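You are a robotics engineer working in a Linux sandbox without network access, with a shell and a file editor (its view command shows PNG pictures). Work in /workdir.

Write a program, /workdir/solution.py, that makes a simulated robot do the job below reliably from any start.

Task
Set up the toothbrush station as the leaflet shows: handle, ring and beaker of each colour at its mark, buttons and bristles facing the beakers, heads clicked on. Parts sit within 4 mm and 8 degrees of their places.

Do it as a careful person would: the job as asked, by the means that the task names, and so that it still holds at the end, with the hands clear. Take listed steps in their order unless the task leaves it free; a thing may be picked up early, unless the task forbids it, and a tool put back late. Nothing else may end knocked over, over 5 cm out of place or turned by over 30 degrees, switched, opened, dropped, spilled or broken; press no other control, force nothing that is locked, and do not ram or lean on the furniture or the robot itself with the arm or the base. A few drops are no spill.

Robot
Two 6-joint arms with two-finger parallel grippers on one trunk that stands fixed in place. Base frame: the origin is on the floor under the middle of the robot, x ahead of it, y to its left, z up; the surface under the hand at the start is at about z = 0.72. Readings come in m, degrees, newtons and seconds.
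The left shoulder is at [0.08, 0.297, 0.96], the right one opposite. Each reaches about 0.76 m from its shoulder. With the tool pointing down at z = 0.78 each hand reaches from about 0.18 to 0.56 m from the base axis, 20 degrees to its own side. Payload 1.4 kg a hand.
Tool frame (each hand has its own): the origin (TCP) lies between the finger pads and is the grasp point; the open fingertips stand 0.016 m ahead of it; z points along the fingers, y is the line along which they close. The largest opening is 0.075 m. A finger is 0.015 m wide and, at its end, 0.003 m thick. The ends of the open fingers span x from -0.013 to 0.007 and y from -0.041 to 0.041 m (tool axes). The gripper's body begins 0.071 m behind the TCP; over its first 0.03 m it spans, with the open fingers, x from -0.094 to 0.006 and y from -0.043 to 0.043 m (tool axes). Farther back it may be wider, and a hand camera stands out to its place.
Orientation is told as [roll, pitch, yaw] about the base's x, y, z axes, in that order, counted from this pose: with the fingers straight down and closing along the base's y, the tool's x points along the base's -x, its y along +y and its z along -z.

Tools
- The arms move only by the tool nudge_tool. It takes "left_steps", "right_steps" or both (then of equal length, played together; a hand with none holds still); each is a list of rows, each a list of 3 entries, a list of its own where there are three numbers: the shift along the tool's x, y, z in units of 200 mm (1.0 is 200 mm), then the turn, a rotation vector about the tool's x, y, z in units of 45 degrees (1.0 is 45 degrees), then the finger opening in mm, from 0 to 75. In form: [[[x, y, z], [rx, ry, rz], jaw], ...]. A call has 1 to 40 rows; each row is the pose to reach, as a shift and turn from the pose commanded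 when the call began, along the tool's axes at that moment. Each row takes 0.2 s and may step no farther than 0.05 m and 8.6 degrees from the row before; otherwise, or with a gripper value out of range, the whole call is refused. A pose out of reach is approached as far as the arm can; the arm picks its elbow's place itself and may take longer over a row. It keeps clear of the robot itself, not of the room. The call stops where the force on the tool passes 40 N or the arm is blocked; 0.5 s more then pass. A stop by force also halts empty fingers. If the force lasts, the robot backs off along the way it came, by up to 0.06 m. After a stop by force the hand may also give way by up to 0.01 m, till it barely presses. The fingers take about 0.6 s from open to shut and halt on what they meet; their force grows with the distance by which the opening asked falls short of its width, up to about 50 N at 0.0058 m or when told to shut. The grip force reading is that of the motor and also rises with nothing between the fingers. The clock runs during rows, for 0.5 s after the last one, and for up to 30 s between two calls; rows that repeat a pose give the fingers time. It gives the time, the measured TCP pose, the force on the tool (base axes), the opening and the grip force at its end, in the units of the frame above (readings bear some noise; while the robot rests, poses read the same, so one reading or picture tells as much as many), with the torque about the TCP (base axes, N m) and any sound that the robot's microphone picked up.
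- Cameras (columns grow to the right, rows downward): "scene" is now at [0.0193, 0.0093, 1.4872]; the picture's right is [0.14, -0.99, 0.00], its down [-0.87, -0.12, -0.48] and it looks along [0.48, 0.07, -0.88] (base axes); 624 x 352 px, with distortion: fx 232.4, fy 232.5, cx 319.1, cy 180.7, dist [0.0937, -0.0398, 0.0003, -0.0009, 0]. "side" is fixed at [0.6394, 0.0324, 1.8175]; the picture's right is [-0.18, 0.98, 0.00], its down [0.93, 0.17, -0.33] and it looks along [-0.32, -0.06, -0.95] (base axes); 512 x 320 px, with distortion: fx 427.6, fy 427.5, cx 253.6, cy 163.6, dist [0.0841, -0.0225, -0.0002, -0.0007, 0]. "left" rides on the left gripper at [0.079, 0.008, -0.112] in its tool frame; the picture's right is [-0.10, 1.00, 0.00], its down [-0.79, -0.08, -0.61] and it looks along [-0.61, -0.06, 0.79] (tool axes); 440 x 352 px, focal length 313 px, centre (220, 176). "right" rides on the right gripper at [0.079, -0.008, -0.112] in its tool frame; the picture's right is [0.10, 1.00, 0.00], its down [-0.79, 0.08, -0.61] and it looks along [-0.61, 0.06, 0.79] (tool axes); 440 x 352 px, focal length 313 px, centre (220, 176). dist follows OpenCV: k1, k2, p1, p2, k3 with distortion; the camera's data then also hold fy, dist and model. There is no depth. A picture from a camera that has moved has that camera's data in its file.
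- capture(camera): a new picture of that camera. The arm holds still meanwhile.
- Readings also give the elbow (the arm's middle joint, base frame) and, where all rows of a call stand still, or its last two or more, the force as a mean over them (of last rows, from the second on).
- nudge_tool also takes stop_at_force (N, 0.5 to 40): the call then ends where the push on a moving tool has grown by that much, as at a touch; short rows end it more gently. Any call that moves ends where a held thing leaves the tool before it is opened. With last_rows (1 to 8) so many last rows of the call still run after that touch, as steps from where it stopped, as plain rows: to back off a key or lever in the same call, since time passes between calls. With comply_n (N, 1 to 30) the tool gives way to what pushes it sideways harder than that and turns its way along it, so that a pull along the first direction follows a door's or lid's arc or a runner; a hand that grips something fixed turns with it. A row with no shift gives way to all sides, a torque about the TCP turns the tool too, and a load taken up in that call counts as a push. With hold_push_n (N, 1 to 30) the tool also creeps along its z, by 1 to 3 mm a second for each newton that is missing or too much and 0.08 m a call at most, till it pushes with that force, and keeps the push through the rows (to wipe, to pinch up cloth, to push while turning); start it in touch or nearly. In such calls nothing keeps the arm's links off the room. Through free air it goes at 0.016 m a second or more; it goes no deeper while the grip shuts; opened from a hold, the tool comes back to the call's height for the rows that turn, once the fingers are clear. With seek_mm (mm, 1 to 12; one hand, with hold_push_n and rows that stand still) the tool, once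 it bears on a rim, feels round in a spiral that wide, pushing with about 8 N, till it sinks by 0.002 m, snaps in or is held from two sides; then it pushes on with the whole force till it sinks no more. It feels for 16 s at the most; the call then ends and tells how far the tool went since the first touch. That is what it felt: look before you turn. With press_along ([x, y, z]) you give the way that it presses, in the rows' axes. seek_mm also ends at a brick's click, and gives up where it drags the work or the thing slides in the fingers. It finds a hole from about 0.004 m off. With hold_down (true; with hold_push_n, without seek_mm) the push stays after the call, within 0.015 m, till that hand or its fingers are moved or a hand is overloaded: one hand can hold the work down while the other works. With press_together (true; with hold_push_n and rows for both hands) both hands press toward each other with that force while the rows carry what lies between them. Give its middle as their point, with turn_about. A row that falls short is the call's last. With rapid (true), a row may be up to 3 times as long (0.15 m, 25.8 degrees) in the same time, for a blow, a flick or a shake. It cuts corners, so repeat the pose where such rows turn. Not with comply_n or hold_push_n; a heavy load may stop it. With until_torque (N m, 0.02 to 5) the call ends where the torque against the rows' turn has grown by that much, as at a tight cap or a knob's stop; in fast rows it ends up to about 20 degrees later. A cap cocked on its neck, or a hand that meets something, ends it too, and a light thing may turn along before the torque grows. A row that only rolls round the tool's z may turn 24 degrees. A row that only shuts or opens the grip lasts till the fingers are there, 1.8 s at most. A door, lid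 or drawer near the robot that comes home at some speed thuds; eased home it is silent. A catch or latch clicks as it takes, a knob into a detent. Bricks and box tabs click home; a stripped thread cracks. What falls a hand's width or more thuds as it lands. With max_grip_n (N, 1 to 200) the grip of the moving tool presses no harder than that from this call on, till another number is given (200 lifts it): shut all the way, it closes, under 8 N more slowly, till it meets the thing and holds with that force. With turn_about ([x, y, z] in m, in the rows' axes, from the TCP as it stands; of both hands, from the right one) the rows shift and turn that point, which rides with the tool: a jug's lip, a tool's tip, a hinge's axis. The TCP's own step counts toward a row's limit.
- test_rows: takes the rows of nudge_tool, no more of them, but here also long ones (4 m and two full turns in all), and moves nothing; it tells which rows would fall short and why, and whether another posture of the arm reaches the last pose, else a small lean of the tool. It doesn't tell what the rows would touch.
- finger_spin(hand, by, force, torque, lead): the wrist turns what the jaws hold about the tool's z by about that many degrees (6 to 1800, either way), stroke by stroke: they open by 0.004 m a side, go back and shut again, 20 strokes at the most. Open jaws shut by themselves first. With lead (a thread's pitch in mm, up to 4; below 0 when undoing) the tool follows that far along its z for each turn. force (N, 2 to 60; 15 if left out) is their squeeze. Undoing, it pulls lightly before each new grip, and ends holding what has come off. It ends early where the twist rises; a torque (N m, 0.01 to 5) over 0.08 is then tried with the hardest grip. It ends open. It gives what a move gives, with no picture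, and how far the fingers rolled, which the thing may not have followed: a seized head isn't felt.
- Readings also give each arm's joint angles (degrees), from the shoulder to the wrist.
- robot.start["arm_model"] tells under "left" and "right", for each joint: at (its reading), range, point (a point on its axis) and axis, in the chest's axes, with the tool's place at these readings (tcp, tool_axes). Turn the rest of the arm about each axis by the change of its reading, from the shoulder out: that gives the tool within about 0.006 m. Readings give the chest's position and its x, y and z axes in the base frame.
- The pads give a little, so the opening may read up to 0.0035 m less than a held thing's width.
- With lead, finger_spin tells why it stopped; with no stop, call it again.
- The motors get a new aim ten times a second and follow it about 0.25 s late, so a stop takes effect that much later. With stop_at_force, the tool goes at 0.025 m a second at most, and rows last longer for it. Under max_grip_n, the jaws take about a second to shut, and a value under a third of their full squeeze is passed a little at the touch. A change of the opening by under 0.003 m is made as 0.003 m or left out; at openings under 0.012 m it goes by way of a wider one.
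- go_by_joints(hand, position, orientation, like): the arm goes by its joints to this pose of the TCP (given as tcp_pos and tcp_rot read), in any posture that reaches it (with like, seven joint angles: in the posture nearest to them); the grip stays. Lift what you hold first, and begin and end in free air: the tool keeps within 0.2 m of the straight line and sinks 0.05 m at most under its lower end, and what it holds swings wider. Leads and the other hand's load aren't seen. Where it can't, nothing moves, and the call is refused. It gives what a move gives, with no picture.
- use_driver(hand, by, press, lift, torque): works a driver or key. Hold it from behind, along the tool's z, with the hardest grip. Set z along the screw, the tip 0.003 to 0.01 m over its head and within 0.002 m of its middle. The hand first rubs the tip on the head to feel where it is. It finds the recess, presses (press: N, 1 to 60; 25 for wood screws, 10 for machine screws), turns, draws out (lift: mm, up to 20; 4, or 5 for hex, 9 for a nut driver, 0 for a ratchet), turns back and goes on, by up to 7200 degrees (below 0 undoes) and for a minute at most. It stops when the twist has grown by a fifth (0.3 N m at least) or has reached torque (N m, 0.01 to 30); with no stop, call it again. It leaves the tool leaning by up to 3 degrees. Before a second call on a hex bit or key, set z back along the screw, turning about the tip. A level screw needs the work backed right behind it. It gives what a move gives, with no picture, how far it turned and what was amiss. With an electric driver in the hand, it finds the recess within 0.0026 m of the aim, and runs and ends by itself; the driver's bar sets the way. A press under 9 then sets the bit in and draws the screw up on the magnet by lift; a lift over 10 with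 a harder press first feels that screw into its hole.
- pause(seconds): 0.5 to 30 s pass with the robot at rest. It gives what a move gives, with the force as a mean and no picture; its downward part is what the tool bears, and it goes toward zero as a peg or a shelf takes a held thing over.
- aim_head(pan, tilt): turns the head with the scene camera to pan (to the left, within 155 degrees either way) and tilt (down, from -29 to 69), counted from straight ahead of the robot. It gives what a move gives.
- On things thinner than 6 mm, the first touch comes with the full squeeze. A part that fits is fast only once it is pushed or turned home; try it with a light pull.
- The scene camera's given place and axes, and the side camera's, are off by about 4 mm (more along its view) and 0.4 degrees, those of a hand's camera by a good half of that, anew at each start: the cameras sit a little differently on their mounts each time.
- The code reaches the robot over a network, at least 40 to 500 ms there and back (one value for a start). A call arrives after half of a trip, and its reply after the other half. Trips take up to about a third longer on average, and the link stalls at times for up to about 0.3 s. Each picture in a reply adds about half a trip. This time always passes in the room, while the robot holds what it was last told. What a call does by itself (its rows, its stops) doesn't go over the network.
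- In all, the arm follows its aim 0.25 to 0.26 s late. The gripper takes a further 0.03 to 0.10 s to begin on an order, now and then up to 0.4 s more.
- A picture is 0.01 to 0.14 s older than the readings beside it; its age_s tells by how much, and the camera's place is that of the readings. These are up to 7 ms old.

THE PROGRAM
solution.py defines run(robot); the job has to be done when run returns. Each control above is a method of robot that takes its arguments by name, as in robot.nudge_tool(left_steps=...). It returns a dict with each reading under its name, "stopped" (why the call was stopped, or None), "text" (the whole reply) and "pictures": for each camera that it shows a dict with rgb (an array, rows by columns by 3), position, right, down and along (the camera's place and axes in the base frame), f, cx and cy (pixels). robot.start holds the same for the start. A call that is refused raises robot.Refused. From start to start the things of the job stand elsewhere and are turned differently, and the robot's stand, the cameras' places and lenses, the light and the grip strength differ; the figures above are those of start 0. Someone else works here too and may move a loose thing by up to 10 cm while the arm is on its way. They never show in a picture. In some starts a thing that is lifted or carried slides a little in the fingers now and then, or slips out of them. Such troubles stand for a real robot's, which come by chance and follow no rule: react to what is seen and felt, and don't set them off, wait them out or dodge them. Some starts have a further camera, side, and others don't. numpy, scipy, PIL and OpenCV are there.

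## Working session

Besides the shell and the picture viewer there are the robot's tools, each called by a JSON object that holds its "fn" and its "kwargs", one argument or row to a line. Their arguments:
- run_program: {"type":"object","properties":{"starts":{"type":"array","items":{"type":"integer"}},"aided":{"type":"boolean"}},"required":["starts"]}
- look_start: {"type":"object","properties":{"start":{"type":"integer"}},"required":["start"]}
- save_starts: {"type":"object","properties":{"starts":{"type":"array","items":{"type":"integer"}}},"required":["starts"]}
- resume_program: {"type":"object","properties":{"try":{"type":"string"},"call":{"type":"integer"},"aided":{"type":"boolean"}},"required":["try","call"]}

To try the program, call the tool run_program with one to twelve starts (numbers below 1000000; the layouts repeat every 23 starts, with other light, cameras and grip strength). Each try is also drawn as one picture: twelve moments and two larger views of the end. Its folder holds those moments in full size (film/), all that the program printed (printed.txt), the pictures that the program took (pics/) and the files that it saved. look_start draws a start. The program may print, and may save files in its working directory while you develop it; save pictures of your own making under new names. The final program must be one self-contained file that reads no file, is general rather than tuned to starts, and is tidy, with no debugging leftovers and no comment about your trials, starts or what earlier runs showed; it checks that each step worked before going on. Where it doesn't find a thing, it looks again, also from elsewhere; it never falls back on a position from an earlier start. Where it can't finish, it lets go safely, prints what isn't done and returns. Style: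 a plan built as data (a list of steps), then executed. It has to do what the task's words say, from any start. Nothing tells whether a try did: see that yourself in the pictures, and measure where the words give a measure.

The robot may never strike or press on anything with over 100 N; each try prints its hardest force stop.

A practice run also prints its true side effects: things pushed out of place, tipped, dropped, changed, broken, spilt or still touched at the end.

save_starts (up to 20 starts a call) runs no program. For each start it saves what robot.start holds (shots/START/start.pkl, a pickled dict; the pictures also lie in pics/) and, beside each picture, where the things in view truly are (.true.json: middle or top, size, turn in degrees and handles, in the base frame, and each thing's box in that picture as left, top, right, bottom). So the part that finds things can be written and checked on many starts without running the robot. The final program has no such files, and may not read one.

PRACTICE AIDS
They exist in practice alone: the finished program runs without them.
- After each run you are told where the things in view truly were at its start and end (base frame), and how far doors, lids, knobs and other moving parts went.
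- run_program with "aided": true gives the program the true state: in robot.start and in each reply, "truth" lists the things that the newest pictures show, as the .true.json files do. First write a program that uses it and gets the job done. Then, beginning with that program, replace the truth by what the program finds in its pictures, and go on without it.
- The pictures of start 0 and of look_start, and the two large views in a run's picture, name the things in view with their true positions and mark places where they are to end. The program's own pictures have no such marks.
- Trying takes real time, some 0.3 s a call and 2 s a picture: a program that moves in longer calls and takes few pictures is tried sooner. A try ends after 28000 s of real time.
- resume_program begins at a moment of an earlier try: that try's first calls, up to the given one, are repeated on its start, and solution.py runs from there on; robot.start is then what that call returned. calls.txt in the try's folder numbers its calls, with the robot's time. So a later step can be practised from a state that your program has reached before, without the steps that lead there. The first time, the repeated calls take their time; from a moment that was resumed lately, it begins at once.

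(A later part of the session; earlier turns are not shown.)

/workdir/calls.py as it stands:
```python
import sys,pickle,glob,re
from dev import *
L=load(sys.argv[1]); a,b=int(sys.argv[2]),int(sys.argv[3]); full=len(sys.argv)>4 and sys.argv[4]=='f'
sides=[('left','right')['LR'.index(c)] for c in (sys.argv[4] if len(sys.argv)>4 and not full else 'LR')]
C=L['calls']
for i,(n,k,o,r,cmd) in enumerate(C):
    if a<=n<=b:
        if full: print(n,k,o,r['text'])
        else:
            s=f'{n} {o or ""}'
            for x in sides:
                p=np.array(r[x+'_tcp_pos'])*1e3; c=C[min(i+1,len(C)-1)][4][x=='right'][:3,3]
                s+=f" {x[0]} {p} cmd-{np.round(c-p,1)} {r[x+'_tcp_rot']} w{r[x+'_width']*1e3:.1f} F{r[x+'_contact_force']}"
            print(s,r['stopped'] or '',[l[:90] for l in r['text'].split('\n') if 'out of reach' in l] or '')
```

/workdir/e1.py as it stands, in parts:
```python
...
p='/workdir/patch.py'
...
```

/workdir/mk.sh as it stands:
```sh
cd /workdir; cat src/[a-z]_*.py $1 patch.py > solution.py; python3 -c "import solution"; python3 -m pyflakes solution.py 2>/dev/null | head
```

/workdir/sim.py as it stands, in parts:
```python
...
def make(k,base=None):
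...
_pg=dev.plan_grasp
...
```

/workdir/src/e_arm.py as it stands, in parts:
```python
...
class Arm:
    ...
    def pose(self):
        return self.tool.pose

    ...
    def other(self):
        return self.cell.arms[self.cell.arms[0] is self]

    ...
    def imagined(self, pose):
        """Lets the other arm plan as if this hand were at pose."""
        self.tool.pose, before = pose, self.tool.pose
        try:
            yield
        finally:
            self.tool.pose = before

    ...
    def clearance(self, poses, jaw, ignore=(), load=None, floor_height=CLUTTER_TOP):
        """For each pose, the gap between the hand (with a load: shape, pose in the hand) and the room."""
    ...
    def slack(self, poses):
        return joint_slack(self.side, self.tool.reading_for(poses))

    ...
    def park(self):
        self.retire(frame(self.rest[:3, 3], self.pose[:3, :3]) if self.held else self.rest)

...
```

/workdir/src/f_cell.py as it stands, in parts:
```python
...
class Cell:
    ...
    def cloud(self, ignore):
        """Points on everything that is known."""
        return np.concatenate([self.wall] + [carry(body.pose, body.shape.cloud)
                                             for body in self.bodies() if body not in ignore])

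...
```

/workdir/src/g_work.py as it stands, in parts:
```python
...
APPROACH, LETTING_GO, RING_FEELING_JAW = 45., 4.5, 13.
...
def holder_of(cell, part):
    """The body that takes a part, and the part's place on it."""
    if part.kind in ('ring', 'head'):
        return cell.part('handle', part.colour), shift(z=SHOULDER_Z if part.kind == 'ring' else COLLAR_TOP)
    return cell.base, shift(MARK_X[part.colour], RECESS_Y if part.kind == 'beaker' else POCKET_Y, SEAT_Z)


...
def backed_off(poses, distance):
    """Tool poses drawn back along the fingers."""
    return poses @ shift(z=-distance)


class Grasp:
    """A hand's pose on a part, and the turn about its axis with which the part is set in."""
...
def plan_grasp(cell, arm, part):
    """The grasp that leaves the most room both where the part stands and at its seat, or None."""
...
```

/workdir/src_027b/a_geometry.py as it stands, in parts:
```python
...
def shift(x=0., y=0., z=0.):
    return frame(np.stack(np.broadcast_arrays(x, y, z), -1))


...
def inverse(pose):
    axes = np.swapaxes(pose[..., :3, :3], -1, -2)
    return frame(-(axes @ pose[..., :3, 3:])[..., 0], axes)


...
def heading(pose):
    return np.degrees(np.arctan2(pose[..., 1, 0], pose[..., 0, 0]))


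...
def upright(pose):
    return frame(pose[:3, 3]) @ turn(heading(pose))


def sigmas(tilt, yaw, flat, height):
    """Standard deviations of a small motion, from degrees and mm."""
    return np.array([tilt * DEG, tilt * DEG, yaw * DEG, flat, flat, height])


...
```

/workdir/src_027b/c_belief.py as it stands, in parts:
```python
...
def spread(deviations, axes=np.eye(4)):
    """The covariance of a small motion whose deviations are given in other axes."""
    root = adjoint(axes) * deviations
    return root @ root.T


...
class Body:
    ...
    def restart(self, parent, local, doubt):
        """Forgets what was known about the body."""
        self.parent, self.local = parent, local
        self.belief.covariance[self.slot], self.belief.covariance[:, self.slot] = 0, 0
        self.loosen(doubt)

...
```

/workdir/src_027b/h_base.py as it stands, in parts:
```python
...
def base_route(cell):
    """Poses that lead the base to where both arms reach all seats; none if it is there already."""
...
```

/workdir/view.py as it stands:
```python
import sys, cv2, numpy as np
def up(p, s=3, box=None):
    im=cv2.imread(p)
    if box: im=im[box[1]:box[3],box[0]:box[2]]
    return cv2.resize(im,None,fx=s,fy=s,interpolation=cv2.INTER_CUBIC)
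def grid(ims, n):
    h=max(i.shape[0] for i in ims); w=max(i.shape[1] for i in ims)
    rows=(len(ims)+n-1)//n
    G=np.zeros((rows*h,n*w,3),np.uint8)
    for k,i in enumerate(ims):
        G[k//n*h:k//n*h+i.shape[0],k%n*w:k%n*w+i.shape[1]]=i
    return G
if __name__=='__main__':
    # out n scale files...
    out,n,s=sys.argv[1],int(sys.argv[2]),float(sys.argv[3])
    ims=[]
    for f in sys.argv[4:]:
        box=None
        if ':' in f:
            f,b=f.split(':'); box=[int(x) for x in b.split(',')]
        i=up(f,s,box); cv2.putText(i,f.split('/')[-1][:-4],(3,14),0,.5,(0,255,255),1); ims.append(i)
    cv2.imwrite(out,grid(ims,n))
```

```bash
cd /workdir && for f in runs/023_start24 runs/027_start18 runs/027_start30 runs/028_start121; do echo "#### $f"; grep -B4 -A14 "draw out" $f/say.txt | grep -E "^==|draw|^!|grasp|lifted|gone" | cut -c1-130; done; python3 calls.py 035_start5 19 24 f | cut -c1-260
```

```text
#### runs/023_start24
== set in the blue ring 2 407s
   draw out 92.92481500134461 14.0 [14.  0.  0.]
! set in the blue ring there is no clear grasp of the blue ring #173
== set in the blue ring 3 441s
   draw out 103.0243229295326 22.0 [14.  0.  0.]
   grasp 2.4 -6 421.0833038507809 -260.0
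! set in the blue ring the fingers missed the blue ring #192
== set in the blue ring 4 495s
   draw out -59.59752575698219 14.0 [14.  0.  0.]
   grasp 2.4 -6 449.29561683496337 -280.0
! set in the blue ring there is too little room at the blue ring #210
== set in the blue ring 5 544s
   draw out 89.99322363297898 22.0 [14.  0.  0.]
   grasp 2.4 -6 104.96246055128259 60.0
   grasp 2.4 20 348.74226356785397 -260.0
! set in the pink ring the left hand fell short of its goal #305
== set in the pink ring 3 822s
   draw out -88.74226356785398 32.0 [-7.  12.1  0. ]
   grasp 2.4 20 348.69874594823887 -260.0
! set in the pink ring the fingers missed the pink ring #324
== set in the pink ring 4 866s
! set in the pink ring the left hand fell short of its goal #327
== set in the pink ring 5 875s
#### runs/027_start18
   draw out -89.92770522875166 22.0 [-9.9  9.9  0. ]
   grasp 3 20 366.67754809074415 -280.0
   lifted lag 1.4
== set in the green ring 0 605s
   draw out 78.00202477404423 32.0 [14.  0.  0.]
! set in the green ring there is no clear grasp of the green ring #307
== set in the green ring 1 649s
   draw out 80.71227661300725 32.0 [14.  0.  0.]
! set in the green ring there is no clear grasp of the green ring #322
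== set in the green ring 2 686s
   draw out 88.1961698437554 14.0 [14.  0.  0.]
! set in the green ring there is no clear grasp of the green ring #337
== set in the green ring 3 723s
   draw out 78.73998472742396 32.0 [14.  0.  0.]
   grasp 3 20 174.48322038550214 230.0
! set in the green ring the fingers missed the green ring #365
== set in the green ring 4 784s
#### runs/027_start30
== set in the yellow ring 0 819s
   draw out -33.276179768897336 32.0 [14.  0.  0.]
   grasp 3 36 438.80820468200153 -20.0
   lifted lag 1.8
#### runs/028_start121
== set in the green ring 0 606s
   draw out 79.17214200342298 32.0 [ 9.9 -9.9  0. ]
   drawn [ 8.  -6.1  2.7] [-1.5  1.3  1.6]
   drawn [13.7 -9.3  3.8] [-1.5  1.5  1.3]
   grasp 3 28 197.68853667615235 250.0
   lifted lag 2.4
19 nudge_tool {} time_s: 41.8
left_tcp_pos: [0.3083, 0.3425, 0.8979]
left_tcp_rot: [-0.8, -7.7, 7.8]
left_contact_force: [1.9, 1.9, 0.2]
left_torque: [0.01, 0.0, -0.03]
left_width: 0.075
left_finger_force: 0.0
left_joint angles: [-10.0, 1.0, 0.0, 121.7, 49.6, 88.9, -2.2]
left_elbow: [0.0839, 0.3042, 1.2238]
right_tcp_pos: [0.3357, -0.4018, 1.032]
right_tcp_rot: [-0.1, -27.4, -11.4]
right_contact_force: [-1.1, 1.4, -1.0]
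right_torque: [0.0, 0.01, -0.02]
right_width: 0.075
right_finger_force: 0.0
right_joint angles: [-21.5, -9.8, 0.0, 103.2, 59.5, 85.5, -8.9]
right_elbow: [0.037, -0.2911, 1.2201]
left joints allow a turn about the tool's z of: [120.0, -130.0]
chest position: [0.0, 0.0, 0.9599]
chest axes: [[1.0, 0.0, 0.0], [0.0, 1.0, 0.0], [0.0, 0.0, 1.0]]
head pan, tilt: [0.1, 60.0]
21 nudge_tool {} time_s: 48.5
left_tcp_pos: [0.4514, 0.3917, 0.8021]
left_tcp_rot: [6.6, -35.7, -72.3]
left_contact_force: [2.4, -1.4, 4.6]
left_torque: [0.05, -0.15, -0.05]
left_width: 0.0297
left_finger_force: 0.3
left_joint angles: [-22.1, 34.2, 0.0, 104.1, 36.7, 54.1, -90.6]
left_elbow: [0.2159, 0.3628, 1.178]
right_tcp_pos: [0.3358, -0.4017, 1.0321]
right_tcp_rot: [-0.1, -27.5, -11.4]
right_contact_force: [-0.2, 1.1, -0.6]
right_torque: [0.01, -0.03, -0.04]
right_width: 0.075
right_finger_force: 0.0
right_joint angles: [-21.5, -9.8, 0.0, 103.1, 59.6, 85.5, -8.9]
right_elbow: [0.037, -0.2911, 1.2201]
left joints allow a turn about the tool's z of: [20.0, -220.0]
chest position: [-0.0001, -0.0001, 0.9599]
chest axes: [[1.0, 0.0, 0.0001], [0.0, 1.0, 0.0001], [-0.0001, -0.0001, 1.0]]
head pan, tilt: [0.1, 60.0]
22 nudge_tool {} time_s: 51.4
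left_tcp_pos: [0.4501, 0.3924, 0.8018]
left_tcp_rot: [6.5, -36.0, -71.9]
left_contact_force: [3.2, -1.0, 4.2]
left_torque: [0.03, -0.12, -0.05]
left_width: 0.0297
left_finger_force: 0.5
left_joint angles: [-22.3, 34.0, 0.0, 104.5, 36.5, 53.8, -90.5]
left_elbow: [0.2151, 0.3638, 1.1789]
right_tcp_pos: [0.3358, -0.4018, 1.0321]
right_tcp_rot: [-0.1, -27.5, -11.4]
right_contact_force: [-0.3, 0.9, -0.3]
right_torque: [-0.01, -0.01, -0.03]
right_width: 0.075
right_finger_force: 0.0
right_joint angles: [-21.5, -9.8, 0.0, 103.1, 59.6, 85.5, -8.9]
right_elbow: [0.037, -0.2911, 1.2201]
left joints allow a turn about the tool's z of: [20.0, -220.0]
chest position: [-0.0001, -0.0001, 0.9599]
chest axes: [[1.0, 0.0, 0.0001], [0.0, 1.0, 0.0001], [-0.0001, -0.0001, 1.0]]
head pan, tilt: [0.1, 60.0]
23 nudge_tool {} time_s: 53.6
left_tcp_pos: [0.3882, 0.294, 0.7692]
left_tcp_rot: [-5.4, -30.1, -73.3]
left_contact_force: [2.1, 0.5, -0.2]
left_torque: [0.0, 0.02, 0.01]
left_width: 0.0296
left_finger_force: 0.0
left_joint angles: [-7.2, 30.8, 0.0, 117.9, 32.0, 59.5, -82.1]
left_elbow: [0.2141, 0.3191, 1.1868]
right_tcp_pos: [0.3358, -0.4018, 1.0322]
right_tcp_rot: [-0.1, -27.5, -11.4]
right_contact_force: [-0.6, 0.5, -1.1]
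right_torque: [-0.02, -0.05, -0.01]
right_width: 0.075
right_finger_force: 0.1
right_joint angles: [-21.5, -9.8, 0.0, 103.1, 59.6, 85.5, -8.9]
right_elbow: [0.037, -0.2911, 1.2201]
left joints allow a turn about the tool's z of: [30.0, -210.0]
chest position: [0.0, 0.0, 0.9599]
chest axes: [[1.0, 0.0, 0.0], [0.0, 1.0, 0.0], [0.0, 0.0, 1.0]]
head pan, tilt: [0.1, 60.0]
24 nudge_tool {} time_s: 56.6
left_tcp_pos: [0.3885, 0.2932, 0.77]
left_tcp_rot: [-5.4, -29.9, -73.5]
left_contact_force: [0.2, 0.1, 0.7]
left_torque: [0.07, 0.0, 0.0]
left_width: 0.0296
left_finger_force: 0.1
left_joint angles: [-6.9, 30.7, 0.0, 117.7, 32.2, 59.7, -82.1]
left_elbow: [0.2141, 0.3191, 1.1868]
right_tcp_pos: [0.3358, -0.4018, 1.0322]
right_tcp_rot: [-0.1, -27.5, -11.4]
right_contact_force: [-0.3, 0.6, -1.1]
right_torque: [-0.03, -0.05, -0.04]
right_width: 0.075
right_finger_force: 0.1
right_joint angles: [-21.5, -9.8, 0.0, 103.1, 59.6, 85.5, -8.9]
right_elbow: [0.037, -0.2911, 1.2201]
left joints allow a turn about the tool's z of: [30.0, -210.0]
chest position: [0.0, 0.0, 0.9599]
chest axes: [[1.0, 0.0, 0.0], [0.0, 1.0, 0.0], [0.0, 0.0, 1.0]]
head pan, tilt: [0.1, 60.0]
```

View /workdir/v/a.png

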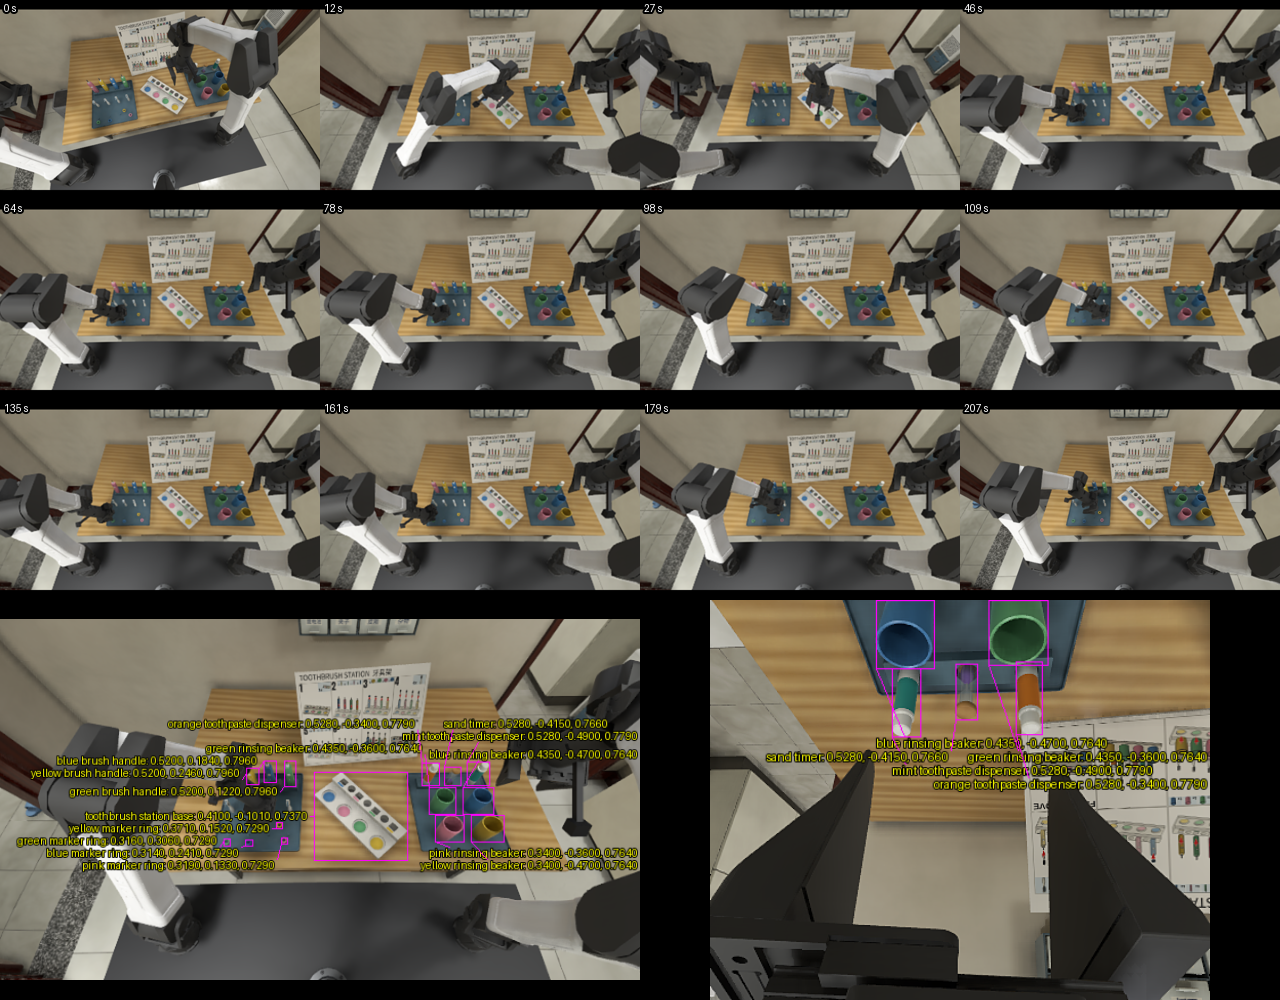

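```bash
cd /workdir && sh mk.sh && cat sim.py | head -60; cat dev.py | head -30
```

```text
# offline kinematic run of the planners on the saved layouts
from dev import *
import dev, traceback
LAY=pickle.load(open('layouts.pkl','rb'))
VERB=[False]; CUR=[0]
def say(*a):
    if VERB[0]: print(*a)
    pass
dev.say=say
class Fake:
    def __init__(s,k):
        s.start=pickle.load(open(f'shots/{k}/start.pkl','rb')); s.rep={x:v for x,v in s.start.items() if x!='pictures'}; s.t=0; s.pics=0; s.grip={}; s.trace=[]
    def nudge_tool(s,**a):
        for n in('left','right'):
            if n+'_steps' not in a: continue
            arm=[x for x in s.cell.arms if x.name==n][0]; P0=arm.reading_in(s.rep); last=P0
            for r in a[n+'_steps']:
                P=P0@motion(np.r_[np.array(r[1])*45*DEG,np.array(r[0])*200]); w=between(last,P); last=P
                assert np.linalg.norm(w[3:])<50 and np.linalg.norm(w[:3])<8.6*DEG,('row too long',w)
            s.t+=.2*len(a[n+'_steps'])+.8
            s.rep[n+'_tcp_pos']=P[:3,3]/1000; s.rep[n+'_tcp_rot']=Rotation.from_matrix((P@FINGERS_DOWN)[:3,:3]).as_euler('xyz',degrees=True)
            s.rep[n+'_width']=(r[2] if r[2]>0 else s.grip.get(n,0))/1000
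        return dict(s.rep,stopped=None,text='snap',time_s=s.t)
def make(k,base=None):
    R=Fake(k); c=Cell(R); R.cell=c; CUR[0]=R; T=LAY[k]
    for p in [c.base]+c.parts:
        t=[t for n,t in T.items() if p.kind in n and p.colour in n]
        if p.kind=='head':
            h=c.part('handle',p.colour); p.local=frame((hx-92,y0+222+62*BRUSH_COLOURS.index(p.colour),725))@turn(-90)
        else: t=t[0]; p.local=frame([t['centre'][0]*1e3,t['centre'][1]*1e3,t['foot_top_z'][0]*1e3])@turn(t['yaw'])
        p.known=True
        if p.name=='yellow handle':
            hs=[c.part('handle',x).pose[:3,3] for x in BRUSH_COLOURS]; hx=np.median([h[0] for h in hs]); y0=round((np.mean([h[1] for h in hs])-315)/50)*50
    for h,t in enumerate(c.trays): t.local=frame((hx-90,y0+315*(1-2*h),720))@turn(-90); t.known=True
    if base is not None: c.base.local=frame((*base[:2],720))@turn(base[2])
    X,Y=np.meshgrid(*c.map_axes,indexing='ij'); c.hx,c.y0=hx,y0
    bare=np.uint8((X>hx-265)&~((abs(Y-y0)>178)&(abs(Y-y0)<456)&(X>hx-237)&(X<hx+62))&~((abs(Y-y0+50)<215)&(X>hx+85+(160+y0-Y)*.16))&(X<hx+330))
    loc=carry(inverse(c.base.pose),np.c_[X.ravel(),Y.ravel(),X.ravel()*0+720]); bare|=(abs(loc[:,:2])<BASE_HALF+8).all(1).reshape(X.shape)
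    bare|=X<hx-260
    c.room=MAP_CELL*(cv2.distanceTransform(bare,cv2.DIST_L2,5)-cv2.distanceTransform(1-bare,cv2.DIST_L2,5))
    far=(bare*X).max(0); c.wall=np.array([(x+10,y,z) for x,y in zip(far[::2],c.map_axes[1][::2]) for z in TABLE+np.arange(0,300,15) if x>500])
    c.brink=np.c_[c.map_axes[1]*0+hx-275,c.map_axes[1]]
    def look(arm,*parts): R.pics+=1; return {p:True for p in (c.base,*parts)}
    c.look=look; c.observe=lambda *a:True; c.view=None
    return c,R
_pg=dev.plan_grasp
def pg(cell,arm,part):
    g=_pg(cell,arm,part)
    if g is None: cell.robot.trace.append('NOGRASP'); return g
    cell.robot.grip[arm.name]=g.width; cell.robot.trace.append(f'{part.colour[:1]}{part.kind[:4]} t{g.tilt} y{g.yaw:.0f}>{g.yaw+g.twist:.0f}'); return g
dev.plan_grasp=pg
if __name__=='__main__':
  for k in map(int,sys.argv[1:]):
    c,R=make(k); t0=time.process_time()
    for a in c.arms: a.park()
    for part in c.parts:
        arm=c.arms[KINDS[part.kind].hand]
        try: pick(c,arm,part); place(c,arm,part)
        except Trouble as e:
            print('  !',k,part.name,e); arm.held=None; arm.jaw=75
import pickle,glob,sys,json,time,copy
exec(''.join(open(f).read() for f in sorted(glob.glob('/workdir/src/[a-z]_*.py'))))
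from view import grid as tiles
from scipy.spatial import cKDTree
np.set_printoptions(precision=2,suppress=True,linewidth=190)
class Loose:
    sunk=-np.inf
    def __init__(s,pose,shape=None,name='',parent=None): s.pose,s.shape,s.name,s.parent=pose,shape,name,parent
_sh={}
def shape_for(name,kind,colour,side):
    k=(name,tuple(side))
    if k not in _sh:
        _sh[k]={'base':base_shape,'handle':lambda:handle_shape(colour),'ring':lambda:ring_shape(colour),'beaker':lambda:beaker_shape(colour),'dispenser':lambda:dispenser_shape(colour),'timer':lambda:timer_shape(0),'head':lambda:head_shape(0),
          'tray':lambda:tray_shape(int(colour=='right')),'finger':lambda:finger_shape(side[0]),'palm':lambda:palm_shape(side[0])}[kind or name]()
    return _sh[k]
def load(run): return pickle.load(open(glob.glob(f'/workdir/runs/{run}*/log.pkl')[0],'rb'))
def restore(s):
    cam=Loose(s['cam'].copy(),parent='tool'); B=[]
    for n,p,k,c,side,own in s['bodies']:
        if n in('finger','palm') and own: b=Fixture(None,None,p.copy(),shape_for(n,k,c,side),n); b.parent=Loose(p.copy() if n=='palm' else np.eye(4)); cam.parent=cam.parent if cam.parent!='tool' else b.parent; b.parent=cam.parent
        else: b=Loose(p.copy(),shape_for(n,k,c,side),n)
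        b.kind,b.colour=k,c; B.append(b)
    v=View(s['pic'],cam,s['white'][0] if s['white'] else WHITE,B); v.flip=bool(s['white']); return v
def overlay(view,bodies=None,s=2,box=None,label='',wire=False):
    im=cv2.resize(np.uint8(np.clip(view.rgb*215,0,255))[...,::-1],None,fx=s,fy=s,interpolation=cv2.INTER_CUBIC)
    for b in view.bodies if bodies is None else bodies:
        if all(x.colour is None for x in b.shape.solids):
            if wire:
                for x in b.shape.solids:
                    if (carry(inverse(view.camera.pose)@b.pose,x.points)[:,2]>15).all(): cv2.polylines(im,[cv2.convexHull(np.int32((view.project(b.pose,x.points)+.5)*s))],True,(255,255,0),1)
```

```bash
cd /workdir && cat > t50.py <<'E'
# ring grasp availability per layout, and over the whole tray (heads standing, handles gone)
from sim import *
for k in range(23):
    c,R=make(k)
    for a in c.arms: a.park()
    r=base_route(c); b=r[-1] if len(r) else c.base.pose; c.base.local=b
    out=[]
    for part in c.parts:
        arm=c.arms[0]
        if part.kind=='ring':
            with arm.other.imagined(arm.other.rest): g=_pg(c,arm,part) if 0 else dev.plan_grasp(c,arm,part)
            loc=(inverse(c.trays[0].pose)@part.pose)[:2,3]
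            if g is None: out.append(f'{part.colour} NONE {loc}')
            else:
                gap=arm.clearance((upright(part.pose)@g.local)[None],g.opening,(part,),floor_height=-np.inf)[0]
                out.append(f'{part.colour[0]} t{g.tilt} gap{gap:.1f}'+(f' {loc}' if gap<2.5 else ''))
        if part.kind in('handle','ring'):
            part.restart(holder_of(c,part)[0],holder_of(c,part)[1],spread(sigmas(1,1,1,1))); part.placed=True
    print(k,round(c.hx),c.y0,*out,sep=' | ',flush=True)
E
python3 t50.py
```

```text
0 | 470 | 0 | b t20 gap3.9 | p t20 gap11.3 | g t20 gap8.1 | y t28 gap9.1
1 | 465 | 0 | b t-6 gap10.4 | p t20 gap9.1 | g t20 gap15.6 | y t28 gap9.3
2 | 470 | -50 | b t20 gap3.9 | p t20 gap8.2 | g t28 gap8.6 | y t36 gap4.2
3 | 620 | 50 | b t20 gap8.5 | p t28 gap7.3 | g t28 gap9.0 | y t36 gap14.0
4 | 520 | -100 | b t20 gap8.1 | p t20 gap9.4 | g t28 gap5.4 | y t36 gap9.2
5 | 570 | 50 | b t20 gap5.3 | p t20 gap7.1 | g t28 gap7.1 | y t36 gap7.8
6 | 564 | -50 | b t20 gap10.1 | p t20 gap8.1 | g t28 gap11.2 | y t36 gap18.5
7 | 570 | 0 | b t20 gap10.0 | p t20 gap16.6 | g t28 gap11.2 | yellow NONE [  10. -133.]
8 | 620 | 100 | b t20 gap7.3 | p t20 gap11.3 | g t20 gap10.9 | y t28 gap8.6
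9 | 620 | 100 | b t20 gap11.3 | p t20 gap10.4 | g t20 gap8.9 | y t28 gap17.3
10 | 520 | 100 | b t20 gap9.8 | p t12 gap6.4 | g t20 gap8.3 | y t28 gap12.8
11 | 470 | 100 | b t20 gap7.7 | p t20 gap14.0 | g t20 gap7.1 | y t20 gap11.8
12 | 620 | 100 | b t20 gap10.4 | p t20 gap8.5 | g t20 gap7.6 | y t28 gap11.1
13 | 570 | 0 | b t20 gap8.1 | p t20 gap11.3 | g t28 gap5.3 | y t36 gap14.8Traceback (most recent call last):
  File "/workdir/t50.py", line 4, in <module>
    c,R=make(k)
        ~~~~^^^
  File "/workdir/sim.py", line 30, in make
    else: t=t[0]; p.local=frame([t['centre'][0]*1e3,t['centre'][1]*1e3,t['foot_top_z'][0]*1e3])@turn(t['yaw'])
            ~^^^
IndexError: list index out of range
```

```bash
cd /workdir && sed -i 's/for k in range(23):/for k in range(15,23):/' t50.py && python3 t50.py; cat > t51.py <<'E'
from sim import *
for k in map(int,sys.argv[1:]):
    c,R=make(k)
    for a in c.arms: a.park()
    r=base_route(c); b=r[-1] if len(r) else c.base.pose; c.base.local=b
    for part in c.parts:
        if part.kind=='handle' or part.kind=='ring' and part.colour!='yellow':
            part.restart(holder_of(c,part)[0],holder_of(c,part)[1],spread(sigmas(1,1,1,1))); part.placed=True
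    part=c.part('ring','yellow'); arm=c.arms[0]
    print('layout',k,round(c.hx),c.y0)
    for along in (50,30,10,-10,-30,-50,-70,-90,-110,-132):
        row=''
        for across in np.arange(-116,117,15.5):
            part.local=c.trays[0].pose@shift(across,along,5)
            cl=c.cloud((part,)); cl=cl[(cl[:,2]>726)&(cl[:,2]<733)]
            if cdist(part.pose[None,:2,3],cl[:,:2]).min()<10: row+='  o'; continue
            g=dev.plan_grasp(c,arm,part); row+='  #' if g is None else '  .'
        print(f'{along:5d}',row,flush=True)
E
(python3 t51.py 12 > /tmp/a.txt & python3 t51.py 2 > /tmp/b.txt; wait); cat /tmp/a.txt /tmp/b.txt
```

```text
15 | 570 | -50 | b t20 gap8.8 | p t20 gap9.5 | g t28 gap6.4 | y t36 gap22.1
16 | 520 | 0 | b t12 gap7.4 | p t20 gap9.1 | g t28 gap11.3 | y t36 gap8.8
17 | 618 | -50 | b t20 gap10.5 | p t20 gap10.1 | g t28 gap12.5 | y t36 gap10.5
18 | 470 | -50 | blue NONE [  -3. -155.] | p t20 gap11.5 | green NONE [ -57. -130.] | y t36 gap5.4
19 | 520 | 50 | b t12 gap8.4 | p t12 gap7.4 | g t20 gap13.0 | y t28 gap17.7
20 | 570 | 0 | b t20 gap13.2 | p t20 gap7.7 | g t28 gap12.6 | y t36 gap19.3
21 | 570 | 0 | b t20 gap11.3 | p t20 gap11.3 | g t36 gap7.2 | y t36 gap22.1
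22 | 558 | -50 | b t20 gap7.7 | p t20 gap8.3 | g t28 gap6.6 | y t36 gap7.0
layout 12 620 100
   50   #  .  .  .  .  .  .  .  .  .  .  .  .  .  .  #
   30   #  .  .  .  .  .  .  .  .  .  .  .  .  .  .  .
   10   #  o  o  .  .  o  o  .  .  o  o  #  .  o  o  #
  -10   .  o  o  .  .  o  o  .  .  o  o  .  .  o  o  .
  -30   .  .  .  .  .  .  .  .  .  .  .  .  .  .  .  #
  -50   .  .  .  .  .  .  .  .  .  .  .  .  .  .  .  .
  -70   .  .  .  .  .  .  .  .  .  .  .  .  .  .  .  .
  -90   .  o  o  .  .  o  o  .  .  o  o  .  .  o  o  .
 -110   .  .  .  .  .  .  .  .  .  .  .  .  .  .  .  .
 -132   #  .  .  .  .  .  .  .  .  .  .  .  .  .  .  #
layout 2 470 -50
   50   #  .  .  .  .  #  .  .  .  .  .  .  .  .  #  #
   30   .  .  .  #  #  .  .  #  #  .  .  #  #  .  .  #
   10   .  o  o  .  .  o  o  .  .  o  o  .  .  o  o  #
  -10   #  o  o  #  .  o  o  #  .  o  o  .  .  o  o  .
  -30   #  .  .  .  .  .  .  .  .  .  .  .  .  .  .  #
  -50   .  .  .  .  .  .  .  .  .  .  .  .  .  .  .  .
  -70   .  .  .  .  .  .  .  .  .  .  .  .  .  .  .  .
  -90   .  o  o  .  .  o  o  .  .  o  o  .  .  o  o  .
 -110   .  .  .  .  .  .  .  .  .  .  .  .  .  .  .  .
 -132   #  #  #  #  #  #  #  #  #  #  #  #  #  #  #  #
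```

```bash
cd /workdir && cat > t52.py <<'E'
from sim import *
k,colour=int(sys.argv[1]),sys.argv[2]
c,R=make(k)
for a in c.arms: a.park()
r=base_route(c); b=r[-1] if len(r) else c.base.pose; c.base.local=b
for part in c.parts:
    if part.kind=='ring' and part.colour==colour: break
    part.restart(holder_of(c,part)[0],holder_of(c,part)[1],spread(sigmas(1,1,1,1))); part.placed=True
arm=c.arms[0]; start=upright(part.pose)
print(part.pose[:3,3], [(p.colour,p.pose[:2,3]) for p in c.parts if p.kind=='ring' and not p.placed])
yaws=np.arange(-180,180,20)
print('    ',*[f'{y:8d}' for y in yaws])
for tilt in (-20,-12,-6,4,12,20,28,36,44):
    row=''
    for yaw in yaws:
        g=Grasp(part,3,tilt,yaw-heading(start)); t=g.local
        path=start@np.stack([backed_off(t,APPROACH),backed_off(t,8),t,t,t,shift(z=30)@t])
        jaws=np.array([g.opening]*3+[(g.opening+g.width)/2,g.width,g.width])
        s=arm.slack(path).min(); gap=arm.clearance(path,jaws,(part,),floor_height=-np.inf)
        row+=f' {s:4.0f}/{gap.min():3.0f}' if s>-30 else '        .'
    print(f'{tilt:4d}',row)
E
python3 t52.py 7 yellow; python3 t52.py 18 blue;  python3 t52.py 18 green; grep -n -A14 "^def trunk_solids" src/b_shapes.py; grep -n -A22 "^def joint_slack" src/a_geometry.py
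```

```text
[347. 305. 725.] [('yellow', array([347., 305.]))]
         -180     -160     -140     -120     -100      -80      -60      -40      -20        0       20       40       60       80      100      120      140      160
 -20         .        .   -7/ -1   18/ -1   39/ -2   48/ -1   38/ -2   31/ -1   26/ -9   25/ -7   26/ -2   30/ -6   37/ -1   47/ -2   41/ -1   20/ -2   -4/ -1        .
 -12         .        .  -10/ -1   13/ -1   34/ -2   52/ -1   45/ -2   40/ -1   37/  2   36/  6   37/  1   40/ -1   45/ -1   51/ -2   36/ -1   15/ -2   -8/ -1        .
  -6         .        .  -13/ -1    9/ -1   30/ -2   49/ -1   50/ -1   47/ -1   45/  2   44/  7   45/  1   47/ -1   50/ -1   50/ -2   32/ -2   12/ -1  -11/ -1        .
   4         .        .  -19/ -1    3/ -1   23/ -2   43/ -1   48/ -1   50/ -1   51/  1   51/  7   51/  1   50/ -1   48/ -2   45/ -2   25/ -2    5/ -1  -17/ -1        .
  12         .        .  -24/ -1   -4/ -1   17/ -2   37/ -1   43/ -2   42/ -2   42/  1   42/  6   42/  1   42/ -1   43/ -2   39/ -1   19/ -2   -2/ -1  -22/ -1        .
  20         .        .  -28/ -1  -10/ -1   10/ -2   31/ -1   39/ -2   35/ -2   32/  0   31/  6   32/  1   35/ -2   38/ -2   33/ -1   12/ -2   -8/ -1  -27/ -1        .
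  28         .        .        .  -16/ -1    2/ -2   24/ -1   36/ -2   29/ -2   23/ -0   21/  5   23/ -0   28/ -2   35/ -2   26/ -1    4/ -2  -15/ -2        .        .
  36         .        .        .  -23/ -2   -5/ -2   16/ -1   33/ -2   23/ -2   14/ -1   11/-23   14/ -8   22/ -2   32/ -1   18/ -1   -3/ -2  -21/ -2        .        .
  44         .        .        .  -29/ -2  -13/ -2    7/ -1   31/ -2   18/ -2    7/-19    2/-42    6/-25   17/ -2   31/ -1    9/ -1  -11/ -2  -27/ -2        .        .
[225. 268. 720.] [('blue', array([225., 268.])), ('pink', array([335., 190.])), ('green', array([250., 322.])), ('yellow', array([262., 231.]))]
         -180     -160     -140     -120     -100      -80      -60      -40      -20        0       20       40       60       80      100      120      140      160
 -20         .   -5/-112    6/-107   16/-107   25/-23   34/ -2   40/ -2   44/ -2   43/ -2   43/ -1   44/ -2   39/ -2   33/ -2   25/ -2   15/-23    5/-107   -6/-107        .
 -12         .   -8/-121    6/-121   14/-111   21/-13   28/ -2   33/ -2   36/ -2   38/ -2   38/ -1   36/ -2   32/ -2   27/ -2   20/ -2   13/-13    5/-111  -11/-121        .
  -6         .  -14/-121    7/-121   13/-93   18/ -4   23/ -2   28/ -2   30/ -2   32/-29   32/-37   30/-39   27/-22   23/ -2   18/ -2   12/ -4    6/-93  -17/-121        .
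   4         .  -25/-109   -2/-106   13/-66   15/ -2   18/ -2   19/ -2   21/-43   21/-88   21/-90   21/-89   19/-70   17/-28   15/ -2   13/ -2   -4/-66  -27/-106        .
  12         .        .  -12/-77    8/-47   15/ -2   14/ -2   14/-19   13/-81   13/-118   13/-126   13/-120   14/-107   14/-67   15/ -2    6/ -2  -14/-47        .        .
  20         .        .  -21/-43   -3/-25   16/ -2   12/ -1    9/-42    6/-117    5/-137    5/-180    6/-117    9/-117   12/-93   15/ -1   -4/ -2  -22/-25        .        .
  28         .        .  -28/ -7  -12/ -2    5/ -2   11/ -1    5/-63   -0/-123   -3/-159   -3/-177    0/-125    6/-123   12/-107    4/ -1  -14/ -2  -29/ -2        .        .
  36         .        .        .  -21/ -2   -6/ -2   13/ -1    3/-83   -6/-120  -12/-147  -11/-137   -5/-120    4/-120   11/-98   -8/ -1  -23/ -2        .        .        .
  44         .        .        .  -29/ -2  -17/ -2   -1/ -6    3/-91  -10/-123        .        .   -9/-123    4/-123   -3/-121  -18/ -6        .        .        .        .
[250. 322. 725.] [('green', array([250., 322.])), ('yellow', array([262., 231.]))]
         -180     -160     -140     -120     -100      -80      -60      -40      -20        0       20       40       60       80      100      120      140      160
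 -20         .        .   -1/-101   11/-56   21/ -1   31/ -2   39/ -1   45/  1   41/-10   39/-10   40/ -6   42/ -4   44/ -2   37/ -1   28/ -2   18/-56    7/-101  -11/-101
 -12         .        .   -9/-100   11/-36   19/ -1   27/ -2   34/ -1   39/  0   42/  4   44/  3   44/  4   41/ -1   37/ -2   31/ -1   24/ -2   16/-36    9/-100  -18/-114
  -6         .        .  -14/-72   10/-19   18/ -1   24/ -2   29/ -1   34/  0   36/  4   38/ 10   37/  4   36/ -0   32/ -2   28/ -1   22/ -2   16/-19    2/-72  -23/-85
   4         .        .  -23/-32   -0/ -2   19/ -2   21/ -2   23/ -1   25/ -6   27/-14   27/-26   27/-24   26/-13   25/ -1   23/ -1   20/ -2   14/ -1   -8/-32        .
  12         .        .  -29/ -2   -9/ -2   11/ -2   20/ -2   20/ -1   19/-45   19/-66   19/-73   19/-68   19/-64   19/ -1   20/ -1   20/ -2    4/ -1  -16/ -2        .
  20         .        .        .  -18/ -2    1/ -2   21/ -2   17/ -2   14/-78   11/-125   10/-125   10/-125   12/-113   15/-18   18/ -1   14/ -2   -5/ -2  -24/ -1        .
  28         .        .        .  -25/ -2   -8/ -2   10/ -2   16/ -2    9/-92    4/-119    1/-132    2/-126    6/-103   11/-64   18/ -1    4/ -2  -14/ -2  -30/ -1        .
  36         .        .        .        .  -17/ -2   -0/ -2   16/ -2    6/-94   -2/-124   -8/-147   -6/-134    0/-108    9/-85   13/ -1   -6/ -2  -22/ -2        .        .
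  44         .        .        .        .  -25/ -2  -11/ -2    8/-26    5/-86   -7/-114  -16/-135  -14/-114   -3/-114    9/-88    1/ -1  -16/ -2  -30/ -2        .        .
181:def trunk_solids():
182-    """The robot's own cross beam, mast and shoulder posts, with the margin that it keeps."""
183-    return [Solid(None, box((-50, 160), (-440, 440), (780, 864))),
184-            *(Solid(None, lathe([(800, 68), (top, 68)], x, y))
185-              for x, y, top in ((60, 300, 1045), (60, -300, 1045), (0, 0, 1500)))]
186-
187-
156:def joint_slack(side, tool):
157-    """Degrees left to the nearest joint limit; below zero the pose is out of reach."""
158-    angles = solve_arm(side, tool)[0]
159-    return np.minimum(angles - JOINT_RANGES[:, 0], JOINT_RANGES[:, 1] - angles).min(-1)
160-
161-
162-def gravity_torques(tool, points, axes):
163-    """Rough torques (N m) of the arm's own weight about its joints."""
164-    centres = [points[..., 1:3, :].mean(-2), points[..., 2:4, :].mean(-2), points[..., 4, :],
165-               carry(tool, np.array([[-40., 0., -90.]]))[..., 0, :]]
166-    torques = np.zeros(points.shape[:-1])
167-    for first_beyond, centre, mass in zip((2, 3, 4, 6), centres, (.9, 1., .5, .7)):
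168-        moment = dot(np.cross(centre[..., None, :] - points, -9.8e-3 * mass * UP), axes)
169-        torques[..., :first_beyond] += moment[..., :first_beyond]
170-    return torques
171-
172-
```

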